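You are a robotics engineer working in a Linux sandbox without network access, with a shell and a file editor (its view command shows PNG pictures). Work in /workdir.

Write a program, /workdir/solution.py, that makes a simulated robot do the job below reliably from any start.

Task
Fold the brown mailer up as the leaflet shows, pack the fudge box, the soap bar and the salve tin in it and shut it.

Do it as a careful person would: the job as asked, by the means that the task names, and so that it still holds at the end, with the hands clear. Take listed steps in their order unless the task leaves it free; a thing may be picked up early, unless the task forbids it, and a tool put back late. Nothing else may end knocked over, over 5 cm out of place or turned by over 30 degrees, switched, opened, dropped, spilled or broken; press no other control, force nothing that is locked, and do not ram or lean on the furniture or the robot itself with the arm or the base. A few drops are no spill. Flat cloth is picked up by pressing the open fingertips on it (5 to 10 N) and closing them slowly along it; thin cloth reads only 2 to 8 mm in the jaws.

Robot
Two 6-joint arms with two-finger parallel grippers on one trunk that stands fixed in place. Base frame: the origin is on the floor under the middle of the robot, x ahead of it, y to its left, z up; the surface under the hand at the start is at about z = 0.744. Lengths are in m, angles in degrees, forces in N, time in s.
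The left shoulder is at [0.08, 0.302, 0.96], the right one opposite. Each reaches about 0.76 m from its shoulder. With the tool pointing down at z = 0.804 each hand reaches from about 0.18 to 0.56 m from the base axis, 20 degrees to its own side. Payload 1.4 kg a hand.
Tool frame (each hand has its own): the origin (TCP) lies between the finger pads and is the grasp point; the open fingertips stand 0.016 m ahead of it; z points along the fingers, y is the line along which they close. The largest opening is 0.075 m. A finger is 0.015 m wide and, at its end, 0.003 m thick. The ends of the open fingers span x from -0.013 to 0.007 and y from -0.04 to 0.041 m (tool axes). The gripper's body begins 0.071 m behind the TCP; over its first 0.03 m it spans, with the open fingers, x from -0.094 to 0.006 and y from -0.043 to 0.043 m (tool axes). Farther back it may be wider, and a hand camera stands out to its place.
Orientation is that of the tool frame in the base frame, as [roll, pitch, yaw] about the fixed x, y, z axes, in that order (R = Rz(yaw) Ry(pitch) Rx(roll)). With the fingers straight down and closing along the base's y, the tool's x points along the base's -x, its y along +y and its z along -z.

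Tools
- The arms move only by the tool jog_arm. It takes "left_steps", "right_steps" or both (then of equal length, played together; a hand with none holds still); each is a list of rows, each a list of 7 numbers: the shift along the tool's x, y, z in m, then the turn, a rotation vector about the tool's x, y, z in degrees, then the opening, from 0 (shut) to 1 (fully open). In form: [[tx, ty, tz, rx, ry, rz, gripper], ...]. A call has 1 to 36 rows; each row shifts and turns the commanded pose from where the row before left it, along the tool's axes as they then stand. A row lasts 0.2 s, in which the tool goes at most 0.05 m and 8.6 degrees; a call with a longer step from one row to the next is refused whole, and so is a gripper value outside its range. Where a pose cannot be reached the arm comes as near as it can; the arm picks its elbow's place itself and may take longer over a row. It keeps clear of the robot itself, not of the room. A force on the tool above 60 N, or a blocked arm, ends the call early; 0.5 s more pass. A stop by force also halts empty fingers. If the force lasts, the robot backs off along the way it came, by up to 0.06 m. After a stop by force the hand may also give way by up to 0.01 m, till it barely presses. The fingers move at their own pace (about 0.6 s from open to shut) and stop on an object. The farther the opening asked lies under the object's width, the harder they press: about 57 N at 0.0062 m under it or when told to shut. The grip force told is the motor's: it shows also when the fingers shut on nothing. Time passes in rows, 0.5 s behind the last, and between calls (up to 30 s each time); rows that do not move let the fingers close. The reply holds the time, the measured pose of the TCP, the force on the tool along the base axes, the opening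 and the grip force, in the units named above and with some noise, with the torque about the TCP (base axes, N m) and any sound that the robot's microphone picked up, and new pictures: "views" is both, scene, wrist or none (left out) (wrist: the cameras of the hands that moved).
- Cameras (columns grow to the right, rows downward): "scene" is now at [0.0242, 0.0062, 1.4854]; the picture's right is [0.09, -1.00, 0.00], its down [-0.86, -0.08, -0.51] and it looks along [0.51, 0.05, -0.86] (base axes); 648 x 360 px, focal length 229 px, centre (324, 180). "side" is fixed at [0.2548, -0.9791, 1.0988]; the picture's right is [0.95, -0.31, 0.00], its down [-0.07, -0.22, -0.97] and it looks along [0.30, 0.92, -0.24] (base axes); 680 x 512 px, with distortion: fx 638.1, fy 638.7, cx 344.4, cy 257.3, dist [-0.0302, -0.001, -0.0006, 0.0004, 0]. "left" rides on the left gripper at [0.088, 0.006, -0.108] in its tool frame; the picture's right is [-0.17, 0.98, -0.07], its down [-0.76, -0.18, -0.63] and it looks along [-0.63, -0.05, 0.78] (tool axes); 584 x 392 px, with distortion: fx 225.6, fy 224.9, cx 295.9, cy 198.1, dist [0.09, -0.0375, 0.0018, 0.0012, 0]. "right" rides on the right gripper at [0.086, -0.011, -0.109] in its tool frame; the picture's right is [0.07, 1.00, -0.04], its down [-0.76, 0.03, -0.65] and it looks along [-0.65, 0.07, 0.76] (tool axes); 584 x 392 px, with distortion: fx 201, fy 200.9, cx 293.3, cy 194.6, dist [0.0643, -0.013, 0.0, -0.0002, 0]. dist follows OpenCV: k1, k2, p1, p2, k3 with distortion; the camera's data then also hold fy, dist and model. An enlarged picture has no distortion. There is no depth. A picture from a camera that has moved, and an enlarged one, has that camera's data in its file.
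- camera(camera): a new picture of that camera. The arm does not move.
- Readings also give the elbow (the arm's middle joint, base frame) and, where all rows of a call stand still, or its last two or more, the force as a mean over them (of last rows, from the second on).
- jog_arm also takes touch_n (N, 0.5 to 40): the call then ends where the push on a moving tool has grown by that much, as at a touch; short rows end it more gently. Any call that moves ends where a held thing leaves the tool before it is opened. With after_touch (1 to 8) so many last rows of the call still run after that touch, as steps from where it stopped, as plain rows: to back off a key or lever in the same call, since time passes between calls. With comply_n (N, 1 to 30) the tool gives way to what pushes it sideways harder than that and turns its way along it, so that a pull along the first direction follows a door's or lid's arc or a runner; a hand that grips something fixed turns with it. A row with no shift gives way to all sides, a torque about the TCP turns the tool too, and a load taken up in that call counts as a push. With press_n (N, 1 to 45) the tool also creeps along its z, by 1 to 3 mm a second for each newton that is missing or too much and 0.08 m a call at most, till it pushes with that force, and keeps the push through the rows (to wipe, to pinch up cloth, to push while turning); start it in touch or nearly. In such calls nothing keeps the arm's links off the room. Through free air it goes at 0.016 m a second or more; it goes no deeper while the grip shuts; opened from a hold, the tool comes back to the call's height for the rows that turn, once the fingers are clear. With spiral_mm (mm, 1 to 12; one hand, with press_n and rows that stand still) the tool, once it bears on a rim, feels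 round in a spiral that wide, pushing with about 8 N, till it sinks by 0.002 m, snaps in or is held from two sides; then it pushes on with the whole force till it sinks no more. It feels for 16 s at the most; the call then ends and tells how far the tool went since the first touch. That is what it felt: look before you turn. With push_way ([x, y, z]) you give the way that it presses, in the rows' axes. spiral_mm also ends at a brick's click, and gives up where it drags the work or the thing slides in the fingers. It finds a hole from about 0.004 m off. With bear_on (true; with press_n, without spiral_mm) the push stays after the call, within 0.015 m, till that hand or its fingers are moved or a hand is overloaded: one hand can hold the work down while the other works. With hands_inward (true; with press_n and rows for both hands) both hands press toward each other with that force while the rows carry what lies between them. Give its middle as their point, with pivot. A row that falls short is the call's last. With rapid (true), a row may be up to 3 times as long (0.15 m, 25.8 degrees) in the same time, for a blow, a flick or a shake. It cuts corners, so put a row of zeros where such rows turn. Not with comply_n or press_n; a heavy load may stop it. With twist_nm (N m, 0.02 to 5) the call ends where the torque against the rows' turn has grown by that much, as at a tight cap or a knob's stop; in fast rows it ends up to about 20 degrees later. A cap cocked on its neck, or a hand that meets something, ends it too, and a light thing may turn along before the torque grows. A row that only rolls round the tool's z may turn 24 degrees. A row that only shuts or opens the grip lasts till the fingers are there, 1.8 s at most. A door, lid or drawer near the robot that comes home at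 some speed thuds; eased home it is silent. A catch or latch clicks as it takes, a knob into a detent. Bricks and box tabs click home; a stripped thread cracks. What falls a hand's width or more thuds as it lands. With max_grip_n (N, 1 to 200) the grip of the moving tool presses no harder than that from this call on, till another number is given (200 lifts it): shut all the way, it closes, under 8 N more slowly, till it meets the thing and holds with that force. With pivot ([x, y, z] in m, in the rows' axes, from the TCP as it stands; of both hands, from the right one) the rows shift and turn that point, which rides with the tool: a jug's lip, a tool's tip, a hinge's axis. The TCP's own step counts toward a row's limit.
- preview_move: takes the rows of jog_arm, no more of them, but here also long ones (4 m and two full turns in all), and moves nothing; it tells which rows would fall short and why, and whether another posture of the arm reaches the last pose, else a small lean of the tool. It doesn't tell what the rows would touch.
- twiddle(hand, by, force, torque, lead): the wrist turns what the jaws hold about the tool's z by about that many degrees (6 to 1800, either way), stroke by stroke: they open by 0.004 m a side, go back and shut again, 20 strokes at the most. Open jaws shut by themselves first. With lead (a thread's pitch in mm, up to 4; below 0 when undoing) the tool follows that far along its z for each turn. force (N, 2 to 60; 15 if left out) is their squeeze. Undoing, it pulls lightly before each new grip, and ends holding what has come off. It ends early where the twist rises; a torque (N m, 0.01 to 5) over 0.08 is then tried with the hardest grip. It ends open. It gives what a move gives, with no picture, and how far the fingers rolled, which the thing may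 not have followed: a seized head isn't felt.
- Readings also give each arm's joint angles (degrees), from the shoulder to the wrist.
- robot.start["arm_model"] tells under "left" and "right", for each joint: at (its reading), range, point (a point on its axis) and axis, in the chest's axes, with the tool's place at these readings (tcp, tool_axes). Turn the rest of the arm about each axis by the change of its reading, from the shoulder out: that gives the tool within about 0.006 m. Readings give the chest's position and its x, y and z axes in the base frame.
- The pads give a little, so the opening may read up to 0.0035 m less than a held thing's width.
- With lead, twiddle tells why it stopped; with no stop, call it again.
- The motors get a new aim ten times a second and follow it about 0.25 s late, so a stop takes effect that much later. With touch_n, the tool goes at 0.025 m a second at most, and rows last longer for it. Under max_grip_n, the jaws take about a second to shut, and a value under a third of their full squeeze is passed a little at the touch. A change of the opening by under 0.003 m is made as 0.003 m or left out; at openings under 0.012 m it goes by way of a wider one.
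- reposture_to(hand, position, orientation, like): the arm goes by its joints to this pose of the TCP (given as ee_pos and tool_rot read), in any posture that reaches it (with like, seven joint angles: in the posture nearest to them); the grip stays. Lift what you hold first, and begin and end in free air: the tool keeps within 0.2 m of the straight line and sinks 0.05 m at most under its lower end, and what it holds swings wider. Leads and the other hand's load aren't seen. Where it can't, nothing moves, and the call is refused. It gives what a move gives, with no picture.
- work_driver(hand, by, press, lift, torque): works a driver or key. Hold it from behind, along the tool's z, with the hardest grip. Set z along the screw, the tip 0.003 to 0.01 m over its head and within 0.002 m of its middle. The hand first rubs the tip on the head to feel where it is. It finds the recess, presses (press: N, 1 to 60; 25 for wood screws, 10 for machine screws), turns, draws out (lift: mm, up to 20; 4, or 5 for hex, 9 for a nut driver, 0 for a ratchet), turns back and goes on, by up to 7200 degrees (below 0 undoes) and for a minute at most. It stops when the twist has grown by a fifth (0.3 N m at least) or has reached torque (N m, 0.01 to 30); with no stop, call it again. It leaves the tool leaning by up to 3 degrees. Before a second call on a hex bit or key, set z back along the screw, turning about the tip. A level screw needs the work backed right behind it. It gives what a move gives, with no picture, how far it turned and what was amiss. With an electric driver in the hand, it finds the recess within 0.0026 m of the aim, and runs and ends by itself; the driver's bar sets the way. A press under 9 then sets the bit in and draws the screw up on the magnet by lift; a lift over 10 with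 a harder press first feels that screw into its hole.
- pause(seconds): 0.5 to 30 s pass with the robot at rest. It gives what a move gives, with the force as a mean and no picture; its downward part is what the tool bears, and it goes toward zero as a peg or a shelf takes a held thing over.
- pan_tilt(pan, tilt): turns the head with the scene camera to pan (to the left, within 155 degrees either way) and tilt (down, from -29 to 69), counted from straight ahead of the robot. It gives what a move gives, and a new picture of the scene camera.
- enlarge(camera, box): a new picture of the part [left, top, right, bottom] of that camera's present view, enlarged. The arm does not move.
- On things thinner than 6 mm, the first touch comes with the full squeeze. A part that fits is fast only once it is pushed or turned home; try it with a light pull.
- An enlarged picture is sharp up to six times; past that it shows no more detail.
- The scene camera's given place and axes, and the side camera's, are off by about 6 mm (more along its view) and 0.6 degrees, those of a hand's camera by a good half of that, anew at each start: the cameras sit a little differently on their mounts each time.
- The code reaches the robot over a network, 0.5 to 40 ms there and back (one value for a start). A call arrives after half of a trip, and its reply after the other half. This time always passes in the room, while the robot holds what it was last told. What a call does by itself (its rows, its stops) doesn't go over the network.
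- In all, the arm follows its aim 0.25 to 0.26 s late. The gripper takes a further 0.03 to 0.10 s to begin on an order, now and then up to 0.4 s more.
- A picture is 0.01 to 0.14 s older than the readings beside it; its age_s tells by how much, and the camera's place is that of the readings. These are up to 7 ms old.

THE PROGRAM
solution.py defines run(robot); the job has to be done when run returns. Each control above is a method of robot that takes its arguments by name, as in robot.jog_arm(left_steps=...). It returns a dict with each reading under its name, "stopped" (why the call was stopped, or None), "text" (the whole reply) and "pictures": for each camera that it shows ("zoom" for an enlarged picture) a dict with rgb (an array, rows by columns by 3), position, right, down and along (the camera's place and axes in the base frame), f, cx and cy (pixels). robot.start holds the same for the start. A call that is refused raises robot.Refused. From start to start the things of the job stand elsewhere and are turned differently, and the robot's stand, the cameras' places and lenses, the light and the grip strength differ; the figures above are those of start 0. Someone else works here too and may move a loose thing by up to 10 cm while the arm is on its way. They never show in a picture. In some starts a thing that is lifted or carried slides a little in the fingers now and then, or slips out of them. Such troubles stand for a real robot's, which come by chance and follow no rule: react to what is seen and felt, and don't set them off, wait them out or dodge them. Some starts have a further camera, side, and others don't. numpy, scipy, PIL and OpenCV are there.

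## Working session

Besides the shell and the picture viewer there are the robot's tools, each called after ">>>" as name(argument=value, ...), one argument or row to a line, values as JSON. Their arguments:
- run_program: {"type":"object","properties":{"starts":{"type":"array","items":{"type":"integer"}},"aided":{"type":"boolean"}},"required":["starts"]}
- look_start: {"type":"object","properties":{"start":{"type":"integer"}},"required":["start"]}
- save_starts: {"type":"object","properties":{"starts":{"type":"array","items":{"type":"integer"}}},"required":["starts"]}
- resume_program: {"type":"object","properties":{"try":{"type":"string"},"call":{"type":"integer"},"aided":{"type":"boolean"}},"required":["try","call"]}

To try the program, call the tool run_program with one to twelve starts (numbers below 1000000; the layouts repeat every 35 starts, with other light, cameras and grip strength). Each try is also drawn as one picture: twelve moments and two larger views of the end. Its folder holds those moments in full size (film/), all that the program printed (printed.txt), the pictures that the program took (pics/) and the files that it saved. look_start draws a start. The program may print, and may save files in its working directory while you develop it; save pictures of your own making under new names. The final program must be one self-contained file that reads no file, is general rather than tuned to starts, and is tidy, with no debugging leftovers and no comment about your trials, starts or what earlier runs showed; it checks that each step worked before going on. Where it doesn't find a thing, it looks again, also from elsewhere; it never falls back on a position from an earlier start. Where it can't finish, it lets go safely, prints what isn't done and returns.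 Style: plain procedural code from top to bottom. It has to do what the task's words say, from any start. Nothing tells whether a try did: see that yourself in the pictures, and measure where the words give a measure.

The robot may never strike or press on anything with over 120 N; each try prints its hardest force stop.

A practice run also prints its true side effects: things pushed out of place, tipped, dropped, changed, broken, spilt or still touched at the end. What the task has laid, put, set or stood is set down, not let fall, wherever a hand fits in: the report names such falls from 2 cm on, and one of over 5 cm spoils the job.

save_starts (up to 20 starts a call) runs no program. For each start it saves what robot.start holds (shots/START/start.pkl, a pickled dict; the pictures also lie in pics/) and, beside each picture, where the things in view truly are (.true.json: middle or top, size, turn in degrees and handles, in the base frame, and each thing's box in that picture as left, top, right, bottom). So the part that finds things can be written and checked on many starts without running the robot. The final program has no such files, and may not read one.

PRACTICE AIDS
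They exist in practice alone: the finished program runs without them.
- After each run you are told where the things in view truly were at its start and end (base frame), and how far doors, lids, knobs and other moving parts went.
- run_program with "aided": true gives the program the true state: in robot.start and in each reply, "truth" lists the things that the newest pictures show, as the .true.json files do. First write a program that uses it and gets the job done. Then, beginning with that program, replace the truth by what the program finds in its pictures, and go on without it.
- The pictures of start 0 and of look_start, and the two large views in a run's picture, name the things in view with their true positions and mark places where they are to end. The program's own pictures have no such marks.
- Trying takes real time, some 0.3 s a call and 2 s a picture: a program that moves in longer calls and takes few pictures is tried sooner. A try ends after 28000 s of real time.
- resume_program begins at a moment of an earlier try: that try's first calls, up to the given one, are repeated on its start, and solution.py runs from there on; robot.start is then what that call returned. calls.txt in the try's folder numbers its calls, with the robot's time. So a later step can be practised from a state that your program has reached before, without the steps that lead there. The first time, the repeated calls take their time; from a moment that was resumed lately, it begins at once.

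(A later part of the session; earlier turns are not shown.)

```bash
cd /workdir && cat src/g_pack.py src/h_lid.py; cat dev/build.py; cat dev/S.sh dev/L.sh; cat dev/sol_flow.py
```

```text
# ---------------------------------------------------------------- packing

SIDE_IN_BOX = {'fudge box': -1, 'soap bar': 1, 'salve tin': 0}


def look_inside():
    """See which of the goods are in the box, and between which corners, in mm, each of them lies."""
    observe({})
    picture, camera = close_up(on(0, 0, 30), 0.11)
    x, y = np.meshgrid(np.arange(-92, 93), np.arange(-58, 59))
    points = carry(state['mailer'], np.stack([x, y, 0 * x + 23], -1) / 1000)
    rgb = cv2.blur(colours_at(picture, pixels(picture, camera, points)), (3, 3))
    card = np.median(colours_at(picture, pixels(picture, camera, [[on(a, 57, 52) for a in range(-70, 71)]]))[0], 0)
    hue, green, light = np.moveaxis(tints(rgb, card) - tints(card, card), 2, 0)
    state['packed'], free = {}, light > -0.9
    for name, mask in (('soap bar', (green > 0.15) & (hue < 0.2)), ('salve tin', (hue > 0.33) & (light > 0)),
                       ('fudge box', (hue < -0.11) & (light > -0.3))):
        mask = cv2.morphologyEx(cv2.morphologyEx(np.uint8(mask & free), cv2.MORPH_CLOSE, disc(4)), cv2.MORPH_OPEN, disc(4)) > 0
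        if mask.sum() > 400:
            state['packed'][name], free = np.percentile(np.c_[x[mask], y[mask]], (0.1, 99.9), 0), free & ~mask


def berth(name):
    """Where an item lies in the box, in mm from the middle: the tin between the others, and all clear of the wings."""
    fudge, soap, tin = (1000 * state['goods'][kind]['size'][1] for kind in GOODS)
    half, packed = min(79.5, (fudge + soap + tin + 22) / 2), state['packed']
    if name == 'salve tin':
        return np.clip((packed['fudge box'][1, 0] + packed['soap bar'][0, 0]) / 2, -20, 20) if len(packed) == 2 else 0
    return fudge / 2 - half if name == 'fudge box' else half - soap / 2


def inside_box(name, inward=0, up=0):
    """The tool pose that brings an item to the box's floor. The hand leans off the near wall, so one edge lands first."""
    s = SIDE_IN_BOX[name]
    x = berth(name) - s * inward
    level = grip_pose(state['mailer'] @ pose(mm(x, 1, 3) + TALL * Z, turn(Z, 90)), PACKING_PITCH[0])
    return raised(about(on(x - 500 * s * state['goods'][name]['size'][1], 0, 3), way(0, -1, 0), 16 * s) @ level, up)


def put_in(name):
    """Bring an item into the box, unless it isn't gripped or slips out on the way."""
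    taken = pick_up(name, PACKING_PITCH)
    if taken is None:
        return
    hand = taken[0]
    if fly(hand, aside(hand, inside_box(name, 14, 35))):
        observe({})
        over = pose(way(0, -0.02, 0)) @ inside_box(name, 14, 78)
        way_down = [inside_box(name, *at) for at in ((14, 76), (14, 72), (14, 68), (12, 50), (8, 34), (3, 28))]
        if move({hand: [stop(T) for T in [aside(hand, over), over] + way_down]}, wait=0.4):
            look(hand)
            aim = pose(0.7 * lag(hand) * (1, 1, 0))
            set_down(hand, aim @ inside_box(name), 12, 1000 * GOODS[name]['give'] + 4 + 3 * abs(SIDE_IN_BOX[name]))
            where(hand)
            move({hand: [stop(aim @ T) for T in way_down[:1:-1] + [over]]})
            stand_by(hand)
            return
    open_and_rise(hand, 50)
    stand_by(hand)


def draw_in(hand):
    """Shut fingertips go down by the wall on the hand's side, and draw the goods clear of where the wing comes down."""
    s = ACROSS[hand]
    R = turn(way(0, -s, 0), 19) @ leaning(0, PACKING_PITCH[0], (0, -1))
    path = [tool_at(on(s * x, 7, z), R) for x, z in ((70, 85), (72, 65), (83, 44), (88, 34), (88, 26), (88, 18), (86, 15),
                                                     (82, 15), (79, 15), (79, 15), (83, 20), (83, 36))]
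    over = pose(way(0, -0.02, 0)) @ path[0]
    travel({hand: over}, gap=0)
    move({hand: [stop(T) for T in path + path[1::-1] + [over]]}, speed=0.1)
    stand_by(hand)


def pack_goods():
    look_inside()
    for name in GOODS:
        for _ in range(7):
            if name in state['packed']:
                break
            if astray(box_place()) > 2:
                hold_front('right')
                release('right')
            find_item(name)
            if choose_grip(name, state['goods'][name]['pose'], PACKING_PITCH) is None:
                put_aside(name)
            else:
                put_in(name)
                look_inside(); inbox()
        require(name in state['packed'], f'the {name} cannot be packed')
    for hand in HANDS * 2:
        if max((ACROSS[hand] * corners[:, 0]).max() for corners in state['packed'].values()) > 80.5:
            draw_in(hand)
            look_inside(); inbox()


# ---------------------------------------------------------------- shutting

def fold_wing(hand, top=158):
    """One finger brings the wing round, the other backs the lid, and they squeeze the crease till it stays."""
    s, name, R = ACROSS[hand], hand + ' wing', from_side(hand, 0, 60, 0)

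    def at(angle, load=1.0, clear=0):
        load = load * min(1, angle / 18)
        folds = {'lid': state['folds']['lid'] + 12 * load * max(0, cos(angle)), name: angle}
        poses = panel_poses(state['mailer'], {**state['folds'], **folds})
        point = carry(poses[name], mm(s * 126, 182, -clear))
        gap = 1000 * carry(inverse(poses['lid']), point)[2] + np.interp(angle, (0, 60, 100, 130), (0, 20, 14, 0))
        force = 3.1 * load * (poses[name][:3, 2] - way(0, 1, 0) * max(0, -cos(angle)))
        part = pad(R, way(0, -1, 0), max(gap, 0) + np.interp(angle, (10, 110), (8, 0)))
        return dict(stop(tool_at(point, R, part), max(gap, 0), force, part), folds=folds)

    outside = pose(way(s * 0.045, 0, 0.015))
    travel({hand: outside @ at(0, 0, 25)['pose']}, gap=0)
    work(hand, [at(0, 0, 25)] + [at(a) for a in np.linspace(0, 60, 11)]); look(hand)
    work(hand, [at(a) for a in np.linspace(66, 108, 8)]); look(hand)
    work(hand, [at(a) for a in np.linspace(114, top, 8)], wait=4); look(hand)
    work(hand, [at(a, np.interp(a, (90, top), (0, 0.6))) for a in np.linspace(top - 10, 55, 9)]
         + [stop(outside @ at(55, 0)['pose'])])


def fold_wings():
    for hand in ('right', 'left'):
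        name = hand + ' wing'
        for _ in range(3):
            if state['folds'][name] < 84:
                hold_front(OTHER[hand])
                fold_wing(hand)
                stand_by(hand)
                observe({name: 93})
                release(OTHER[hand])
        require(state['folds'][name] > 80, f'the {name} does not stay folded')


def tuck_stop(hand, lid, tuck, load=1.0, clear=0):
    """The stop at which shut fingers, on the tuck flap's edge or face, hold the lid and the flap at their angles."""
    s, folds = ACROSS[hand], {'lid': lid, 'tuck': tuck}
    poses = panel_poses(state['mailer'], {**state['folds'], **folds})
    R = leaning(0, np.interp(lid + tuck, (100, 170), (84, 50)), (s, 0))
    up = 20 if lid + tuck < 96 else 0
    part = pad(R, -Z, np.interp(lid + tuck, (110, 170), (4, 0)) + 0.3 * up) - mm(0, 0, up)
    point = carry(poses['tuck'], mm(0, 276.7 + up, 0)) + mm(0, 0, clear)
    levers = [np.cross(way(1, 0, 0), point - carry(poses[name], PANELS[name]['crease'])) for name in folds]
    moments = (0.2 * np.clip(lid / 18, 0, 1), 0.23 * np.clip((tuck - state['folds']['tuck']) / 18, 0, 1))
    force = load * np.linalg.lstsq(levers, moments, rcond=None)[0]
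    return dict(stop(tool_at(point, R, part), 0, force, part), folds=folds)


def bend_tuck(hand):
    """Level fingers press on the edge of the upright tuck flap, which bends it and leaves the lid standing."""
    lid, tuck = state['folds']['lid'], state['folds']['tuck']
    travel({hand: tuck_stop(hand, lid, tuck, 0, 35)['pose']}, floor=150, gap=0)
    work(hand, [tuck_stop(hand, lid, tuck, 0, c) for c in (15, 7, 2)]
         + [tuck_stop(hand, np.interp(a, (60, 110), (lid, 8)), a, 0.8) for a in np.arange(tuck, 113, 4)], wait=2)
    look2(hand)
    work(hand, [tuck_stop(hand, a / 20, a, (a - 50) / 120) for a in range(100, 49, -10)] + [tuck_stop(hand, 0, 50, 0, 35)])


def cage_stop(hand, lid, tuck, wider=0.0):
    """The stop at which one fingertip on the tuck flap and one behind the lid hold both at their angles."""
    s, folds = ACROSS[hand], {'lid': lid, 'tuck': tuck}
    poses = panel_poses(state['mailer'], {**state['folds'], **folds})
    R = leaning(-s * 40, np.clip(lid + tuck / 2 - 88, 0, 30), (s, 0))
    point = carry(poses['tuck'], mm(-s * 40, 274, 0))
    gap = 1000 * carry(inverse(poses['lid']), point)[2] / abs(R[:, 1] @ poses['lid'][:3, 2]) + wider
    on_tuck = 3.8 * min(1, (tuck - state['folds']['tuck']) / 45)
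    on_lid = max(0, np.interp(lid, (50, 66), (2.1, 3.3)) * min(1, (lid - state['folds']['lid']) / 20) - on_tuck * (0.42 + 1.35 * cos(tuck)))
    part = pad(R, way(0, -1, 0), gap) + mm(6, 0, 0)
    force = on_tuck * poses['tuck'][:3, 2] + on_lid * poses['lid'][:3, 2]
    return dict(stop(tool_at(point, R, part), gap, force, part), folds=folds)


def tuck_in(hand):
    lid, tuck = state['folds']['lid'], state['folds']['tuck']
    first = cage_stop(hand, lid, tuck, 14)
    travel({hand: raised(first['pose'], 35)}, floor=150, gap=first['gap'])
    work(hand, [dict(first, pose=raised(first['pose'], 8))]
         + [cage_stop(hand, lid + u * (50 - lid), tuck + 8, 14 - 10 * u) for u in np.linspace(0, 1, 12)], wait=0.4)
    steer(hand, [cage_stop(hand, 50, a) for a in (*np.linspace(tuck + 12, 117, 12), *[117] * 3)]
          + [cage_stop(hand, a, 115) for a in range(52, 69, 2)], 3)
    look2(hand)
    last = state[hand]['aim']
    R = last['pose'][:3, :3]
    spot = carry(inverse(panel_poses(state['mailer'], {**state['folds'], 'lid': 68})['lid']) @ last['pose'],
                 pad(R, way(0, 1, 0), last['gap']) + mm(6, 0, 0))

    def pressing(angle, gap, newtons):
        P = panel_poses(state['mailer'], {**state['folds'], 'lid': angle})['lid']
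        R = leaning(-ACROSS[hand] * 40, np.interp(angle, (68, 88), (30, 0)), (ACROSS[hand], 0))
        part = pad(R, way(0, 1, 0), gap) + mm(6, 0, 0)
        return dict(stop(tool_at(carry(P, spot), R, part), gap, newtons * P[:3, 2], part), folds={'lid': angle, 'tuck': 100})

    work(hand, [pressing(68, g, 3) for g in (48, 54, 60)])
    work(hand, [pressing(a, 60, 3) for a in range(70, 91, 2)] + [pressing(90, 60, f) for f in (6, 9, 12)], wait=5)
    look2(hand)
    work(hand, [pressing(90, 60, 2), pressing(85, 60, 0), pressing(60, 60, 0)], wait=2)


def press_lid(hand):
    """Shut fingertips press a lid home whose tuck flap is already inside."""
    def at(angle):
        return tool_at(carry(panel_poses(state['mailer'], {**state['folds'], 'lid': angle})['lid'], mm(0, 215, 0)),
                       leaning(-ACROSS[hand] * 20, 0, (0, -1)))

    press_on(hand, at(state['folds']['lid']), 4, floor=45)
    move({hand: [stop(at(90), force=-4 * Z), stop(at(90), force=-12 * Z)]}, speed=0.03, wait=5)
    let_go(hand)


def see_lid(hand):
    """See how far the lid is shut. From above that can't be told, so a hand's camera looks from the side."""
    travel({hand: tool_at(on(ACROSS[hand] * 120, -45, 220), from_side(hand, 22, 30, 0))}, gap=75)
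    move({hand: [state[hand]['aim']]}, wait=0.4, views='wrist')
    shut = {'lid': 90, 'tuck': 88}
    state['folds'].update(lid=20, tuck=60)
    state['folds'] = fit_mailer(*hand_camera(hand), shut, {'x', 'y', 'yaw', *JOINTS} - set(shut))[1]
    print('side view',F('lid'),F('tuck')); pickle.dump((hand_camera(hand),{k:v for k,v in state.items() if k not in('robot','inside','room','scene')}),open(f"H_{DEV['n']}.pkl",'wb')); some('lid','tuck')
    park()


def shut_lid():
    for attempt in range(4):
        if state['folds']['lid'] > 20:
            see_lid('right')
        if state['folds']['lid'] > 86:
            return
        require(attempt < 3, 'the lid does not stay shut')
        if state['folds']['lid'] > 62:
            press_lid('right')
        else:
            press_on('left', tool_at(on(-95, 0, 68.5), leaning(33, 5, (0, -1))), 28, floor=45)
            for _ in range(3):
                if state['folds']['tuck'] < 52 and state['folds']['lid'] < 20:
                    bend_tuck('right')
                    stand_by('right')
                    observe({'tuck': 65})
            require(state['folds']['tuck'] > 45, 'the tuck flap does not stay bent')
            tuck_in('right')
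            let_go(*HANDS)
        observe({'lid': 90, 'tuck': 88})
# builds the self-contained program from src/, without the dev calls
import glob,re,sys
s=''.join(open(f).read() for f in sorted(glob.glob('/workdir/src/*.py')))
D=r"(?:some|where|look|look2|goods|inbox)\(.*\)"
s=re.sub(r"^ *print\('side view'.*\n",'',s,flags=re.M)
s=re.sub(r"^ *"+D+r"\n",'',s,flags=re.M)
s=re.sub(r"; "+D+r"$",'',s,flags=re.M)
s=re.sub(r"^ *state\['expected'\].*\n",'',s,flags=re.M)
open(sys.argv[1] if len(sys.argv)>1 else '/workdir/solution.py','w').write(s)
#!/bin/bash
# S.sh 115 : one-screen summary of a batch
for d in /workdir/runs/$1*; do echo "== $(basename $d) $(grep SAVED $d/log.txt | sed 's/SAVED //; s/ at call /@/; s/ t=.*//' | tr '\n' ' ') $(grep SAVED $d/log.txt | tail -1 | sed 's/.* t=/t=/')"; grep -E "NOTE|^Not done" $d/log.txt | grep -v "click" | sed 's/hand out of reach, approached as far as the arm can//; s/(1 is at the shoulder)//' | cut -c1-150 | head -${2:-4}; grep " goods \[" $d/log.txt | tail -1; tail -3 $d/log.txt | grep "^  *bw\|^  *[a-z]*=" | tail -1; done
#!/bin/bash
# L.sh run [from] [to] [width]; W=1 keeps the where lines
sed -n "/${2:-.}/,/${3:-NEVER}/p" /workdir/runs/$1/log.txt | grep -v "N.\] None" | { [ -n "$W" ] && cat || grep -v " at \["; } | sed 's/ q \[.*//; s/  */ /g; s/ [a-z]*=-\?0\b//g; s/ real=.*//; s/ true $//; s/array//g; s/fold_//' | cut -c1-${4:-170}
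exec(open('/workdir/dev/hook.py').read()); exec(open('/workdir/dev/t_roll.py').read())
def run(robot): flow(robot)
```

```bash
cd /workdir && cat dev/hook.py | head -220; cat dev/t_roll.py
```

```text
# dev harness: exec'd by the dev solution.py
import glob,pickle,time,os,traceback
for _f in sorted(glob.glob('/workdir/src/*.py')): exec(compile(open(_f).read(),_f,'exec'))
np.set_printoptions(precision=4,suppress=True,linewidth=170,legacy='1.25')
DEV={'n':0,'truth':{},'t0':time.time()}
_call=call
def short(n): return n.replace('brown mailer ','').replace('brown mailer','floor').replace('lid wing','wing').replace('tuck flap','tuck')
def call(name,**kw):
    r=_call(name,**kw); DEV['n']+=1; DEV['last']=r
    DEV['truth'].update({short(t['name']):t for t in r.get('truth') or []})
    if name in('jog_arm','pause'):
        odd=[l for l in r['text'].split('\n') if not l.startswith(('stops so far','t:','left_','right_','chest','head','left joints','right joints'))]
        if odd or r['stopped']: print(DEV['n'],'NOTE',str(odd)[:230],r['stopped'])
    return r
def true_folds(): return {k:v['now'] for k,v in DEV['truth'].items() if 'now' in v}
def abbr(d): return ' '.join(''.join(w[0] for w in k.split())+f'={v:.0f}' for k,v in d.items() if abs(v)>0.9)
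def truth(tag=''):
    call('camera',camera='scene'); b=DEV['truth'].get('floor')
    print(DEV['n'],tag,f"t={state['reply']['t']:.0f}",(b['centre'],b['yaw'],b['tilt']) if b else '',abbr(true_folds()))
def where(hand,tag=''):
    a=state[hand]['aim']; T=tool_pose(hand); Mi=inverse(state['mailer']); r=state['reply']
    p=carry(Mi@T,a['part'])*1000
    print(DEV['n'],tag,hand,'at',np.round(p,1),'err',np.round(p-carry(Mi@a['pose'],a['part'])*1000,1),'F',np.round(-Mi[:3,:3]@r.get(hand+'_mean force',r[hand+'_force']),1),'gap',round(opening(hand)*1000,1),'q',np.round(true_angles(hand,T)))
def side(point=(0,0,40),radius=0.16,cam='side'):
    pic=DEV['cams'].get(cam) if cam=='side' else state['scene']
    if pic is None: return
    P=carry(state['mailer'],mm(*point)); C=camera_pose(pic); size=np.array(pic['rgb'].shape[1::-1])
    half=size*np.clip(pic['f']*radius/carry(inverse(C),P)[2]/size[1],1/12,1/2); m=np.clip(pixels(pic,C,P),half,size-half)
    return call('enlarge',camera=cam,box=[int(round(v)) for v in (*(m-half),*(m+half))])
def save(tag):
    pickle.dump(({k:v for k,v in state.items() if k!='robot'},DEV),open(f"S_{tag}.pkl",'wb')); print('SAVED',tag,'at call',DEV['n'],f"t={state['reply']['t']:.0f} real={time.time()-DEV['t0']:.0f}")
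def load(robot):
    """find the saved state that this resume starts from"""
    s=robot.start
    for f in sorted(glob.glob('/workdir/runs/*/S_*.pkl'),reverse=True):
        a,b=pickle.load(open(f,'rb')); r=a['reply']
        if abs(r['t']-s['t'])<0.3 and all(np.abs(np.array(r[h+'_ee_pos'])-s[h+'_ee_pos']).max()<0.001 for h in HANDS):
            state.clear(); state.update(carrying=False,clicks=0,goods={},locked=[],packed=[]); state.update(a,robot=robot); DEV.update(b,t0=time.time()); print('resumed',f); return
    raise SystemExit('no saved state for t=%s'%s['t'])
def begin(robot):
    DEV['cams']=robot.start['pictures']; _take(robot)
def mark(tag):
    call('pause',seconds=0.5); save(tag)
_lb=locate_blank
def locate_blank():
    _lb(); M=state['mailer']; print(DEV['n'],'blank',np.round(M[:2,3]*1000),round(heading(M[:,0]),1),end=' | ')
_fa=fit_arm
def fit_arm(hand,s):
    a=_fa(hand,s); e=np.array([np.concatenate(offset(true_pose(hand,q,a),c@inverse(m@a['mount']))) for q,m,c in s]); print(hand,len(s),'rms',np.round(e.std(0)[:3]*1000,1)); return a
_mv=move
def move(paths,*a,**k):
    r=_mv(paths,*a,**k)
    if DEV.get('trace'):
        for h in paths:
            if DEV['trace'] in (1,h): where(h)
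    return r
def eye(hand,part,radius=0.012):
    pic=DEV['cams'][hand]; mount=DEV.setdefault('mount'+hand,None)
    if mount is None:
        pic=call('camera',camera=hand)['pictures'][hand]; mount=DEV['mount'+hand]=inverse(read_pose(hand))@camera_pose(pic)
    size=np.array(pic['rgb'].shape[1::-1]); half=size*np.clip(pic['f']*radius/carry(inverse(mount),part)[2]/size[1],1/16,1/2); m=np.clip(pixels(pic,mount,part),half,size-half)
    return call('enlarge',camera=hand,box=[int(round(v)) for v in (*(m-half),*(m+half))])
def true_place():
    """mailer pose from the true middles of the flat panels (truth frame)"""
    call('camera',camera='scene'); T=DEV['truth']; fo=true_folds(); P=panel_poses(np.eye(4),fo); seen=[short(t['name']) for t in DEV['last']['truth']]
    a=[];b=[]
    for n in seen:
        if n in PANELS:
            o=PANELS[n]['outline']; c=(o.min(0)+o.max(0))/2
            a.append(carry(P[n],c)); b.append(T[n]['centre'])
    a=np.array(a);b=np.array(b); A=a-a.mean(0);B=b-b.mean(0); yaw=np.degrees(np.arctan2((A[:,0]*B[:,1]-A[:,1]*B[:,0]).sum(),(A[:,:2]*B[:,:2]).sum()))
    R=turn(Z,yaw); return pose(b.mean(0)-R@a.mean(0),R)
def cheat():
    T=true_place()
    if 'world' not in DEV: DEV['world']=state['mailer']@inverse(T)
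    M=DEV['world']@T; M[2,3]=state['table']; d=inverse(state['mailer'])@M; state['mailer']=M; state['folds']={**dict.fromkeys(PANELS,0.0),**true_folds()}
    print(DEV['n'],f"t={state['reply']['t']:.0f} cheat: moved",np.round(d[:2,3]*1000,1),round(heading(d[:,0]),1),abbr(state['folds']))
def some(*keys):
    if 'side' in DEV['cams']: call('camera',camera='side')
    call('camera',camera='scene'); f=true_folds(); print('    ',' '.join(''.join(w[0] for w in k.split())+f'={v:.0f}' for k,v in f.items() if any(q in k for q in keys)))
def look(h): where(h); side((ACROSS[h]*90,0,80),0.14); some(h,'t wall','k wall','lid')
def look2(h): where(h); side((0,0,110),0.17); some('lid','tuck','wing','k wall')
def wrapf(name,after):
    f=globals()[name]
    def g(*a,**k):
        r=f(*a,**k); after(r,*a,**k); return r
    globals()[name]=g
def _item(it): return None if it is None else (it['name'],np.round(it['pose'][:2,3]*1000),round(heading(it['pose'][:,0])),np.round(it['size']*1000),round(it['doubt'],1))
def now(): return f"{DEV['n']} t={state['reply']['t']:.0f}"
wrapf('see_item',lambda r,*a,**k: print(now(),'see',a[0],_item(r)))
wrapf('pick_up',lambda r,*a,**k: print(now(),'pick',a[0],r and (r[0],round(opening(r[0])*1000,1))))
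wrapf('set_down',lambda r,*a,**k: print(now(),'set',r,np.round(a[1][:2,3]*1000)))
wrapf('plan_push',lambda r,*a,**k: print(now(),'push',r and (r[0],np.round(state['expected'][:2,3]*1000),round(heading(state['expected'][:,0]),1))))
_observe=observe; _fm=fit_mailer
def fit_mailer(pic,cam,*e):
    DEV['view']=(pic,cam); r=_fm(pic,cam,*e); DEV['match']=r[2]; return r
def observe(expected):
    import inspect
    tag=inspect.stack()[1].function; prior=(state['mailer'].copy(),dict(state['folds']))
    try: _observe(expected)
    finally:
        d=inverse(prior[0])@state['mailer']; f=state['folds']; pic,cam=DEV.pop('view'); M,tf,seen=state['mailer'],f,[]
        line=f"{tag} {now()} moved {d[0,3]*1000:.0f},{d[1,3]*1000:.0f},{heading(d[:,0]):.1f} "+abbr({k:v for k,v in f.items() if k in expected or abs(v-prior[1][k])>3})+(f" match {DEV['match']:.2f}" if DEV['match']<0.985 else '')
        if DEV['truth']:
            T=true_place(); seen=[short(t['name']) for t in DEV['last']['truth']]
            M=DEV.setdefault('world',state['mailer']@inverse(T))@T; M[2,3]=state['table']; e=inverse(M)@state['mailer']; tf={**f,**true_folds()}
            line+=f" | err {e[0,3]*1000:.1f},{e[1,3]*1000:.1f},{heading(e[:,0]):.1f} true "+' '.join(''.join(w[0] for w in k.split())+f'={tf[k]:.0f}' for k in f if k in seen and abs(f[k]-tf[k])>3)
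        print(line)
        pickle.dump(dict(tag=tag,pic=pic,cam=cam,prior=prior,expected=expected,mailer=M,folds=tf,seen=seen,truth=DEV['truth'],world=DEV.get('world'),
            state={k:v for k,v in state.items() if k not in('robot','inside','room','scene')}),open(f"V_{DEV['n']:03d}_{tag}.pkl",'wb'))
def goods():
    if not DEV['truth']: return
    T=true_place()
    print('   goods',[(n.split()[0],np.round(carry(inverse(T),t['centre'])*1000).astype(int).tolist(),round(wrap(t['yaw']-heading(T[:,0]))),t['tilt']) for n,t in DEV['truth'].items() if n in GOODS])
def inbox():
    v=close_up(on(0,0,30),0.11); goods(); print('   seen',{n[:5]:v.T.astype(int).tolist() for n,v in state['packed'].items()}); pickle.dump((v,state['mailer'],state['goods'],DEV['truth'],DEV.get('world')),open(f"B_{DEV['n']}.pkl",'wb'))
def quiet():
    for n in ('look','look2','where','some'): globals()[n]=lambda *a,**k:None
def F(n): return state['folds'].get(n,0)
STAGES='cal clear laid front back ears box packed wings shut'.split()
_run=run; _STEPS=STEPS; _take=take_over
import builtins
def tolog():
    def p(*a,**k):
        with open('log.txt','a') as f: builtins.print(*a,**k,file=f)
        if a and a[0]=='FAILED': builtins.print(*a,**k)
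    globals()['print']=p
def flow(robot,a='cal',b='shut',src=None):
    tolog()
    def stage(tag,f):
        def g():
            try: f()
            except Exception as e:
                print('FAILED',tag,now(),repr(e),[f'{f.name}:{f.lineno}' for f in traceback.extract_tb(e.__traceback__)][1:-1]); raise
            if tag=='laid' and DEV['truth']: DEV['world']=state['mailer']@inverse(true_place())
            if tag=='shut' and DEV['truth']: some('lid','tuck','t wall','k wall','top')
            mark(tag)
        return g
    globals()['STEPS']=[(stage(t,f) if STAGES.index(a)<=i<=STAGES.index(b) else (lambda:None),w) for i,(t,(f,w)) in enumerate(zip(STAGES,_STEPS))]
    globals()['take_over']=begin if a=='cal' else load if src is None else lambda r:load2(r,src)
    _run(robot)
def load2(robot,f,keep=False):
    a,b=pickle.load(open('/workdir/runs/'+f+'.pkl','rb')); state.clear(); state.update(a,robot=robot); DEV.update(b,t0=time.time()); call('pause',seconds=0.5)
    for h in HANDS*(not keep): settle(h)
def slow(n=2):
    global work
    _w=work
    def work(hand,path,**o):
        for i in range(0,len(path),n):
            _w(hand,path[i:i+n],**(o if i+n>=len(path) else {k:v for k,v in o.items() if k!='wait'})); brief(hand)
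    return _w
def brief(hand):
    a=state[hand]['aim']; fr=inverse(crease_frame(hand+' outer wall',0)); R=a['pose'][:3,:3]
    p=1000*carry(fr@tool_pose(hand),pad(R,way(-ACROSS[hand],0,0),1000*opening(hand))); e=1000*fr[:3,:3]@lag(hand); g=1000*opening(hand)
    call('camera',camera='scene'); call('camera',camera=hand); f=true_folds()
    print(DEV['n'],f"{p[0]:.0f},{p[2]:.0f} lag {e[0]:.0f},{e[2]:.0f} g{g:.0f}",*[f"{f[hand+' '+k]:.0f}" for k in ('outer wall','wall top','inner wall')],end=' | ')
def t_roll(robot,src,hand='left'):
    global work
    load2(robot,src); look=globals()["look"]=lambda h:None; hold_front(OTHER[hand]); raise_side(hand); w=slow(); roll_side(hand); print(); latch_side(hand); print()
def t_sides(robot,src):
    load2(robot,src); globals()['look']=brief; fold_sides()
def t_sides(robot,src):
    load2(robot,src); globals()['look']=brief; globals()['some']=lambda *a:None
    try: fold_sides()
    except RuntimeError as e: print('FAILED',e)
def fine(hand,tag=''):
    a=state[hand]['aim']; Mi=inverse(state['mailer']); T=Mi@tool_pose(hand); r=state['reply']
    F=-Mi[:3,:3]@r.get(hand+'_mean force',r[hand+'_force'])
    call('camera',camera='scene'); call('camera',camera=hand); f=true_folds(); o,t,i=[f[hand+' '+k] for k in ('outer wall','wall top','inner wall')]
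    tab=polar(65,o)+polar(6.9,o+t)+polar(65.8,o+t+i)+(98.3,0,1.5)
    print(DEV['n'],tag,'tip',np.round(1000*carry(T,TIP)),f"pitch {np.degrees(np.arctan2(T[1,2],-T[2,2])):.0f} tilt {ACROSS[hand]*np.degrees(np.arcsin(T[0,2])):.0f} g{1000*opening(hand):.1f}/{r[hand+"_grasp_force"]:.0f} F",np.round(F),f"{o:.1f} {t:.1f} {i:.1f} tab {tab[0]:.1f},{tab[2]:.1f}")
look=brief
```

```bash
cd /workdir && dev/L.sh 142_start101 "SAVED ears" "NEVER" 150 | head -60; echo; echo ======; dev/L.sh 142_start119 "SAVED ears" "SAVED box" 130 | head -90
```

```text
SAVED ears at call 252 t=383
slide 258 t=391 moved -0,-2,0.0 fw=90 | err 0.3,-0.3,-0.0
right_back_wall 264 t=400 moved 0,0,0.0 bw=87 | err 0.3,-0.3,-0.0
 lfe=94 lwt=3 liw=13 lbe=88
raise_side 278 t=419 moved 3,2,-1.8 low=6 lwt=19 liw=1 | err -0.8,-1.0,0.1 true t=18
raise_side 283 t=423 moved 1,0,-0.0 lfe=94 lbe=88 low=6 lwt=19 liw=1 lw=4 | err 0.3,-0.6,-0.1 true rwt=1
 lfe=94 lwt=1 low=6 liw=20 lbe=88
raise_side 293 t=432 moved -1,0,-0.0 low=87 lwt=23 liw=16 | err -1.2,-0.6,-0.1 true lwt=9 liw=32
297 20,36 lag -32,11 g21 2 11 127 | 301 -6,26 lag 2,-4 g2 30 13 154 | 305 -9,4 lag 3,4 g10 17 20 154 | 308 -10,5 lag 4,3 g8 13 11 134 | 311 -20,4 lag 
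Trouble in rolling the side walls over them: the tabs of the left wall did not click home
run 380 t=531 moved 4,2,-0.8 fw=92 bw=88 l=-1 t=22 lfe=8 lbe=89 low=64 lwt=8 liw=8 rfe=95 rbe=88 rwt=2 rw=4 match 0.98 | err -1.9,0.1,-93.8
slide 387 t=544 moved 0,0,-0.5 fw=92 match 0.98 | err -0.9,-1.3,0.0 true fw=89 lfe=88 rwt=1
 lfe=106 fw=86 lwt=10 rwt=1 bw=88
set_ears 397 t=566 moved 12,19,-5.2 bw=87 lfe=4 low=52 lwt=23 match 0.98 | err -1.5,-1.6,-0.3 true fw=87 lfe=94 liw=79 rwt=1
slide 401 t=569 moved -11,-16,5.2 fw=88 low=47 lwt=28 | err -1.1,-1.5,-0.1 true lwt=5 liw=79 rwt=1
403 NOTE ["left hand out of reach, approached as far as the arm can: row 5 (row 5: the arm would meet the robot's body; short by 0.021 m and 4.0 degre
405 NOTE ["left hand out of reach, approached as far as the arm can: row 1 (row 1: the arm would meet the robot's body; short by 0.043 m and 6.0 degre
FAILED box 407 t=574 RuntimeError('an arm fell short') ['sides:173', 'raise_side:81', 'set_ears:57', 'fold_ear:261', 'work:56', 'move:52', 'move:265']
Trouble in rolling the side walls over them: an arm fell short
411 NOTE ["left hand out of reach, approached as far as the arm can: row 4 (row 4: the arm would meet the robot's body; short by 0.027 m and 0.0 degre
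run 420 t=588 moved 1,-3,-0.0 fw=88 bw=87 l=-2 t=20 lfe=4 lbe=91 low=46 lwt=28 liw=10 lw=-2 rfe=94 rbe=87 row=2 rw=2 | err -1.4,1.0,-85.3
slide 427 t=600 moved -2,-4,0.0 fw=91 lwt=32 | err -0.5,-1.4,-0.1 true lfe=94
 lfe=104 fw=87 lwt=9 rwt=1 bw=86
set_ears 437 t=622 moved 13,22,-6.0 bw=87 lfe=2 low=38 lwt=38 | err -1.3,-1.6,-0.2 true lfe=94 liw=74
slide 441 t=625 moved -10,-18,5.2 fw=88 | err -1.4,-1.3,-0.2 true low=14 lwt=5 liw=74
443 NOTE ["left hand out of reach, approached as far as the arm can: row 5 (row 5: the arm would meet the robot's body; short by 0.029 m and 6.0 degre
445 NOTE ["left hand out of reach, approached as far as the arm can: row 1 (row 1: the arm would meet the robot's body; short by 0.031 m and 5.0 degre
FAILED box 447 t=630 RuntimeError('an arm fell short') ['sides:173', 'raise_side:81', 'set_ears:57', 'fold_ear:261', 'work:56', 'move:52', 'move:265']
Trouble in rolling the side walls over them: an arm fell short
Not done: rolling the side walls over them, packing the goods, folding the lid's wings, shutting the lid.

======
SAVED ears at call 303 t=456
slide 309 t=463 moved 1,-3,0.0 fw=90 | err -0.1,0.1,0.0 true
right_back_wall 315 t=472 moved 0,-1,0.0 bw=88 | err -0.2,-0.3,0.0 true
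 lfe=89 lbe=88 liw=9 lwt=6
raise_side 329 t=492 moved 0,0,0.0 low=89 lwt=18 liw=14 | err -0.4,-0.7,0.4 true lwt=14
333 -12,45 lag 0,1 g20 89 98 63 | 337 -9,27 lag 1,-4 g9 90 77 104 | 338 NOTE ['heard: click, click'] None
release 346 t=513 moved 1,3,-0.5 lfe=90 lbe=90 rfe=92 rbe=86 | err -1.0,0.3,0.1 true lwt=85 liw=94
 lfe=90 lbe=90 liw=94 lwt=85 low=90
slide 355 t=523 moved 0,-2,0.0 fw=90 | err -1.5,0.1,0.3 true lwt=85 liw=94
 rfe=92 rwt=6 rbe=88 riw=6
raise_side 369 t=541 moved -0,1,0.3 row=3 | err -0.8,0.2,-0.2 true lwt=85 liw=94
raise_side 374 t=545 moved 0,0,0.0 rfe=88 rbe=86 row=3 rw=2 | err -1.4,0.2,0.0 true lwt=85 liw=94 rfe=92
 rfe=92 rwt=6 rbe=88 riw=6
raise_side 388 t=564 moved -1,0,0.3 row=2 riw=4 | err -1.1,-0.1,-0.4 true lwt=85 liw=94 rfe=92
raise_side 393 t=567 moved 0,1,0.0 rfe=88 rbe=86 row=2 rwt=2 riw=3 rw=2 | err -1.7,0.5,-0.1 true lwt=85 liw=94 rfe=92
 rfe=92 rwt=6 rbe=88 riw=6
raise_side 407 t=586 moved -0,2,0.0 row=4 riw=4 | err -1.0,1.3,-0.7 true lwt=85 liw=94 rfe=92
raise_side 412 t=590 moved 0,0,0.0 rfe=88 rbe=86 row=4 riw=4 rw=2 | err -1.7,1.3,-0.5 true lwt=85 liw=94 rfe=92
 rfe=92 rwt=6 rbe=88 riw=6
raise_side 426 t=609 moved 0,0,0.8 row=4 rwt=-2 riw=4 | err -0.6,0.4,-0.5 true lwt=85 liw=94 rfe=92
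raise_side 431 t=613 moved 0,0,0.0 rfe=88 rbe=86 row=4 rwt=-2 riw=4 rw=2 | err -1.2,0.6,-0.2 true lwt=85 liw=94 rfe=92
 rfe=92 rwt=7 rbe=88 riw=6
raise_side 445 t=631 moved -1,0,0.0 row=4 riw=4 | err -1.4,-0.0,-0.7 true lwt=85 liw=94 rfe=92
raise_side 450 t=635 moved 0,0,0.0 rfe=88 rbe=86 row=4 rwt=1 riw=2 rw=2 | err -2.1,0.1,-0.3 true lwt=85 liw=94 rfe=92
FAILED box 451 t=635 RuntimeError('the right outer wall does not come up') ['sides:173', 'raise_side:107']
Trouble in rolling the side walls over them: the right outer wall does not come up
run 460 t=645 moved -2,-2,0.0 fw=90 bw=88 l=-4 t=22 lfe=90 lbe=90 low=90 lwt=90 liw=90 lw=8 rfe=88 rbe=86 row=4 rwt=2 riw=2 rw=2 |
slide 467 t=655 moved 1,0,-0.5 fw=91 | err -1.4,-0.3,0.1 true lwt=85 liw=94 rfe=92
 rfe=92 rwt=7 rbe=88 riw=7
raise_side 481 t=676 moved -2,2,1.5 row=4 rwt=10 riw=4 | err -0.9,-0.5,-0.2 true lwt=85 liw=94 rfe=92
raise_side 486 t=679 moved 0,1,0.0 rfe=88 rbe=86 row=4 rwt=10 riw=4 rw=2 | err -1.6,0.0,0.1 true lwt=85 liw=94 rfe=92
 rfe=92 rwt=11 rbe=88 riw=8
raise_side 496 t=689 moved 1,0,0.0 row=80 rwt=15 riw=15 | err 0.1,-0.4,-0.4 true lwt=85 liw=94 rbe=89 row=86 rwt=25 riw=18
500 -11,41 lag -1,5 g21 89 98 63 | 504 -10,28 lag 2,-5 g9 90 76 104 | 505 NOTE ['heard: click, click'] None
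release 513 t=709 moved 0,1,0.0 lfe=90 lbe=90 rfe=90 rbe=90 | err -0.0,0.7,0.2 true lwt=85 liw=94 rwt=82 riw=98
 rfe=90 row=90 rwt=82 rbe=90 riw=98
SAVED box at call 517 t=710
```

```bash
cd /workdir && for s in 96 99 100 102 103 104 105 108 132 161; do echo "== $s"; dev/L.sh 142_start$s "SAVED ears" "SAVED box" 260 | grep -vE "^slide|right_back|^release|SAVED" | sed 's/ | err [^ ]*//; s/moved [^ ]* //; s/ [lr][fb]e=[0-9]*//g; s/ t=[0-9]*//; s/raise_side/RS/; s/NOTE ..heard: //; s/.. None//' | tr '\n' '/' | cut -c1-1500; echo; done
```

```text
== 96
 lwt=2 liw=9/RS 290 low=6 lwt=-4 liw=-2/RS 295 low=3 lwt=1 liw=-2/ lwt=8 low=24 liw=15/RS 318 low=90 lwt=18 liw=16 true lwt=13 liw=20/322 -13,36 lag 2,10 g20 89 90 75 | 326 -8,21 lag 0,1 g9 90 77 103 | 327 click, click/ lwt=82 low=90 liw=98/ row=1 rwt=4/RS 358 rwt=-2 riw=2 true lwt=82 liw=98/RS 363 rwt=-2 riw=2 rw=2 true lwt=82 liw=98/ row=8 rwt=4 riw=1/RS 377 row=5 rwt=-4 riw=2 true lwt=82 liw=98/RS 382 row=5 rwt=-2 riw=1 rw=1 true lwt=82 liw=98/ row=8 rwt=4 riw=1/RS 396 row=88 rwt=14 riw=15 true lwt=82 liw=98 riw=10/400 -10,46 lag -1,1 g20 89 86 81 | 404 -9,26 lag 1,-5 g9 90 69 111 | 408 -10,12 lag 3,-3 g11 90 69 110 | 409 click, click/411 -11,8 lag 0,-0 g16 90 82 99 | release 419 true lwt=82 liw=98 rwt=81 riw=98/ row=90 rwt=81 riw=98/

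== 99
 lwt=3 liw=10/RS 285 low=88 lwt=19 liw=15 true lwt=12 liw=20/289 -6,40 lag -6,7 g21 90 71 103 | 293 -6,21 lag -1,-0 g8 90 68 112 | 297 -3,10 lag -2,-1 g11 90 69 109 | 300 -6,7 lag -4,-0 g16 90 76 104 | 301 click, click/303 -8,11 lag -0,-1 g19 90 88 92 | release 311 true/ low=90 lwt=90 liw=90/ riw=1 rwt=1 row=6/RS 334 row=2 rwt=-1 true t=38/RS 339 row=2 rwt=-1 rw=6/ riw=1 rwt=1 row=6/RS 353 row=2 rwt=-1 true t=38/RS 358 row=2 rwt=-1 rw=5/ riw=6 rwt=6 row=38/RS 384 row=88 rwt=15 riw=15 true/388 -14,39 lag 2,7 g21 89 98 63 | 392 -17,26 lag 4,-5 g17 90 75 94 | 395 -10,24 lag 2,-3 g10 90 69 110 | 397 click, click', 'stopped in row 8 (right hand): the held thing left the tool; the commanded pose is now the measured one'] stopped in row /402 -9,12 lag 3,-3 g10 90 91 89 | release 410 true/ riw=88 rwt=91 row=90/

== 100
 liw=10 lwt=5/RS 273 low=88 lwt=18 liw=14 true lwt=13/277 -13,43 lag 1,3 g21 89 98 63 | 281 -13,29 lag 4,-6 g8 90 61 118 | 282 click, click/ liw=99 lwt=80 low=90/ row=4 riw=1/RS 313 row=1 rwt=1 true lwt=80 liw=99/RS 318 row=1 rw=4 true lwt=80 liw=99/ row=6 rwt=1 riw=1/RS 332 row=2 rwt=2 true lwt=80 liw=99/RS 337 row=4 rwt=-2 rw=2 true lwt=80 liw=99/ row=8 rwt=1 riw=1/RS 351 row=6 rwt=-1 true lwt=80 liw=99/RS 356 row=6 rwt=-1 rw=2 true lwt=80 liw=99/ row=9 rwt=1 riw=1/RS 370 row=6 riw=-2 true lwt=80 liw=99/RS 375 row=6 rwt=-1 riw=-2 rw=2 true lwt=80 liw=99/ row=9 rwt=1 riw=1/RS 389 row=89 rwt=10 riw=15 true lwt=80 liw=99 riw=11/393 -11,45 lag -1,2 g21 89 98 63 | 397 -9,29 lag 1,-7 g8 90 61 119 | 399 click, click/401 -7,11 lag 2,-2 g10 90 92 88 | release 409 true lwt=80 liw=99/ row=90 rwt=92 riw=88/

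== 102
 lwt=4 liw=10/RS 323 low=89 lwt=16 liw=15 true lwt=12/327 -12,44 lag 0,2 g20 89 97 64 | 331 -10,26 lag 2,-4 g9 90 66 114 | 332 click, click/ low=90 lwt=81 liw=99/ row=2/RS 363 row=85 rwt=12 riw=14 true lwt=81 liw=99 row=90 riw=9/367 -14,49 lag 2,-3 g21 89 98 63 | 371 -13,29 lag 4,-7 g9 90 67 113 | 373 click, click/375 -9,12 lag 3,-3 g10 90 90 90 | release 383 true lwt=81 liw=99/ rwt=90 row=90 riw=89/

== 103
 lwt=3 liw=10/RS 328 low=8 lwt=-8 liw=-4 true/RS 333 low=4 lwt=1 liw=-3 lw=2/ low=32 lwt=10 liw=18/RS 357 low=89 lwt=16 liw=16 true lwt=12/361 -11,40 lag -1,7 g21 89 90 74 | 365 -9,26 lag 1,-4 g9 90 66 114 | 367 click, click/369 -6,11 lag 2,-1 g10 90 91 89 | release 377 true rwt=1/ low=90 lwt=91 liw=88/ rwt=1 riw=1 row=4/RS 400 row=4 rwt=-3 riw=2/RS 405 row=4 rwt=-4 riw=2 rw=2/ rwt=1 riw=1 row=6/RS 419 row=4 rwt=-4 riw=4/RS 424 row=4 rwt=-6 riw=4 rw=3/ rwt=1 riw=1 row=8/RS 438 row=88 rwt=14 riw=14 true/442 -12,43 lag -0,3 g20 89 98 63 | 446 -11,28 lag 2,-6 g9 90 67 113 | 448 click, click', 'stopped in row 4 (right hand): the held thing left the tool; the commanded pose is now the measured one'] stopped in row 4 (right hand): the held thing left/453 -9,11 lag 3,-1 g10 90 90 90 | release 461/ rwt=90 riw=89 row=90/

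== 104
 lwt=2 liw=11/RS 283 low=2 liw=2 true t=18/RS 288 low=2 liw=4 lw=2/ lwt=3 low=1 liw=11/RS 302 low=2 lwt=-8 liw=12/RS 307 low=2 lwt=-8 liw=12 lw=4/ lwt=9 low=32 liw=18/RS 332 low=90 lwt=17 liw=15 true lwt=11 liw=21/336 -13,40 lag 1,7 g20 89 98 63 | 340 -15,25 lag 3,-3 g15 90 73 98 | 343 -9,23 lag 1,-1 g9 90 70 110 | 347 -5,10 lag 0,-1 g10 90 69 110 | 348 click, click/350 -8,8 lag -2,0 g18 90 82 98 | release 358 true lwt=83 liw=96/ lwt=83 low=90 liw=96/ rwt=1/RS 381 row=3 riw=-1 true lwt=83 liw=96/RS 386 row=2 riw=-1 rw=1 true lwt=83 liw=96/ row=2 rwt=7 riw=8/RS 400 row=88 rwt=18 riw=15 true lwt=83 liw=96/404 -11,44 lag -1,2 g21 89 88 77 | 406 click, click/408 -9,26 lag 0,-4 g9 90 82 99 | release 417 true lwt=83 liw=96 rwt=82 riw=97/ row=90 rwt=82 riw=97/

== 105
 liw=10 lwt=4/RS 271 low=88 lwt=16 liw=15 true lwt=12 liw=18/275 -9,42 lag -3,5 g22 89 77 94 | 279 -8,22 lag 1,0 g9 90 69 111 | 283 -7,10 lag 1,-1 g10 90 69 110 | 286 -9,9 lag -1,-0 g16 90 73 107 | 287 click, click/289 -12,12 lag 3,-2 g19 90 87 93 | release 297 true/ liw=92 lwt=87 low=90/ row=7 rwt=1 riw=1/RS 320 row=88 rwt=10 riw=15 true riw=10/324 -11,45 lag -1,1 g21 89 89 75 | 328 -13,28 lag 2,-6 g13 90 71 102 | 331 -9,26 lag 1,-4 g9 90 69 111 | 335 -5,11 lag -0,-1 g11 90 69 109 | 338 -8,10 lag -2,-1 g16 90 74 106 | 339 click, click/341 -11,11 lag 2,-2 g19 90 91 89 | release 349/ row=90 rwt=91 riw=89/

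== 108
 liw=11 lwt=4/RS 278 low=88 lwt=16 liw=18 true lwt=11/282 -13,43 lag 1,3 g20 89 98 63 | 286 -13,26 lag 4,-4 g9 90 74 106 | 287 click, click/ liw=98 lwt=82 low=90/ rwt=10 riw=6/RS 318 row=88 rwt=20 riw=16 true lwt=82 liw=98 riw=12/322 -13,43 lag 1,3 g21 89 98 63 | 326 -11,27 lag 2,-4 g9 90 77 104 | 327 click, click/ row=90 rwt=83 riw=97/

== 132
 liw=11 lwt=4/RS 294 low=90 lwt=20 liw=13 true lwt=12 liw=20/298 -10,47 lag -1,-1 g20 89 98 63 | 302 -8,28 lag 1,-6 g9 90 76 104 | 303 click, click/ liw=97 lwt=82 low=90/ rwt=8 riw=8/RS 334 row=88 rwt=20 riw=13 true lwt=82 liw=97 rwt=16/338 -11,48 lag -1,-1 g21 89 98 63 | 342 -15,32 lag 4,-9 g11 90 69 107 | 345 -12,30 lag 4,-7 g9 90 60 120 | 347 click, click/349 -10,12 lag 4,-1 g10 90 89 92 | release 357 true lwt=82 liw=97/ row=90 rwt=89 riw=90/

== 161
 low=1/RS 309 low=2 liw=-4 true/RS 314 low=2 liw=-4 lw=-1 true/ low=1 lwt=4 liw=11/RS 328 low=88 lwt=18 liw=14 true lwt=12 liw=20/332 -12,42 lag -0,4 g21 89 97 64 | 336 -11,26 lag 2,-4 g9 90 73 107 | 337 click, click/ low=90 lwt=81 liw=98/ row=7 rw=1 rwt=1 riw=1/RS 368 row=88 rwt=13 riw=15 true lwt=81 liw=98 riw=11/372 -15,44 lag 3,2 g21 89 98 63 | 376 -14,28 lag 5,-5 g9 90 71 109 | 377 click, click/ row=90 rw=1 rwt=81 riw=98/
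```

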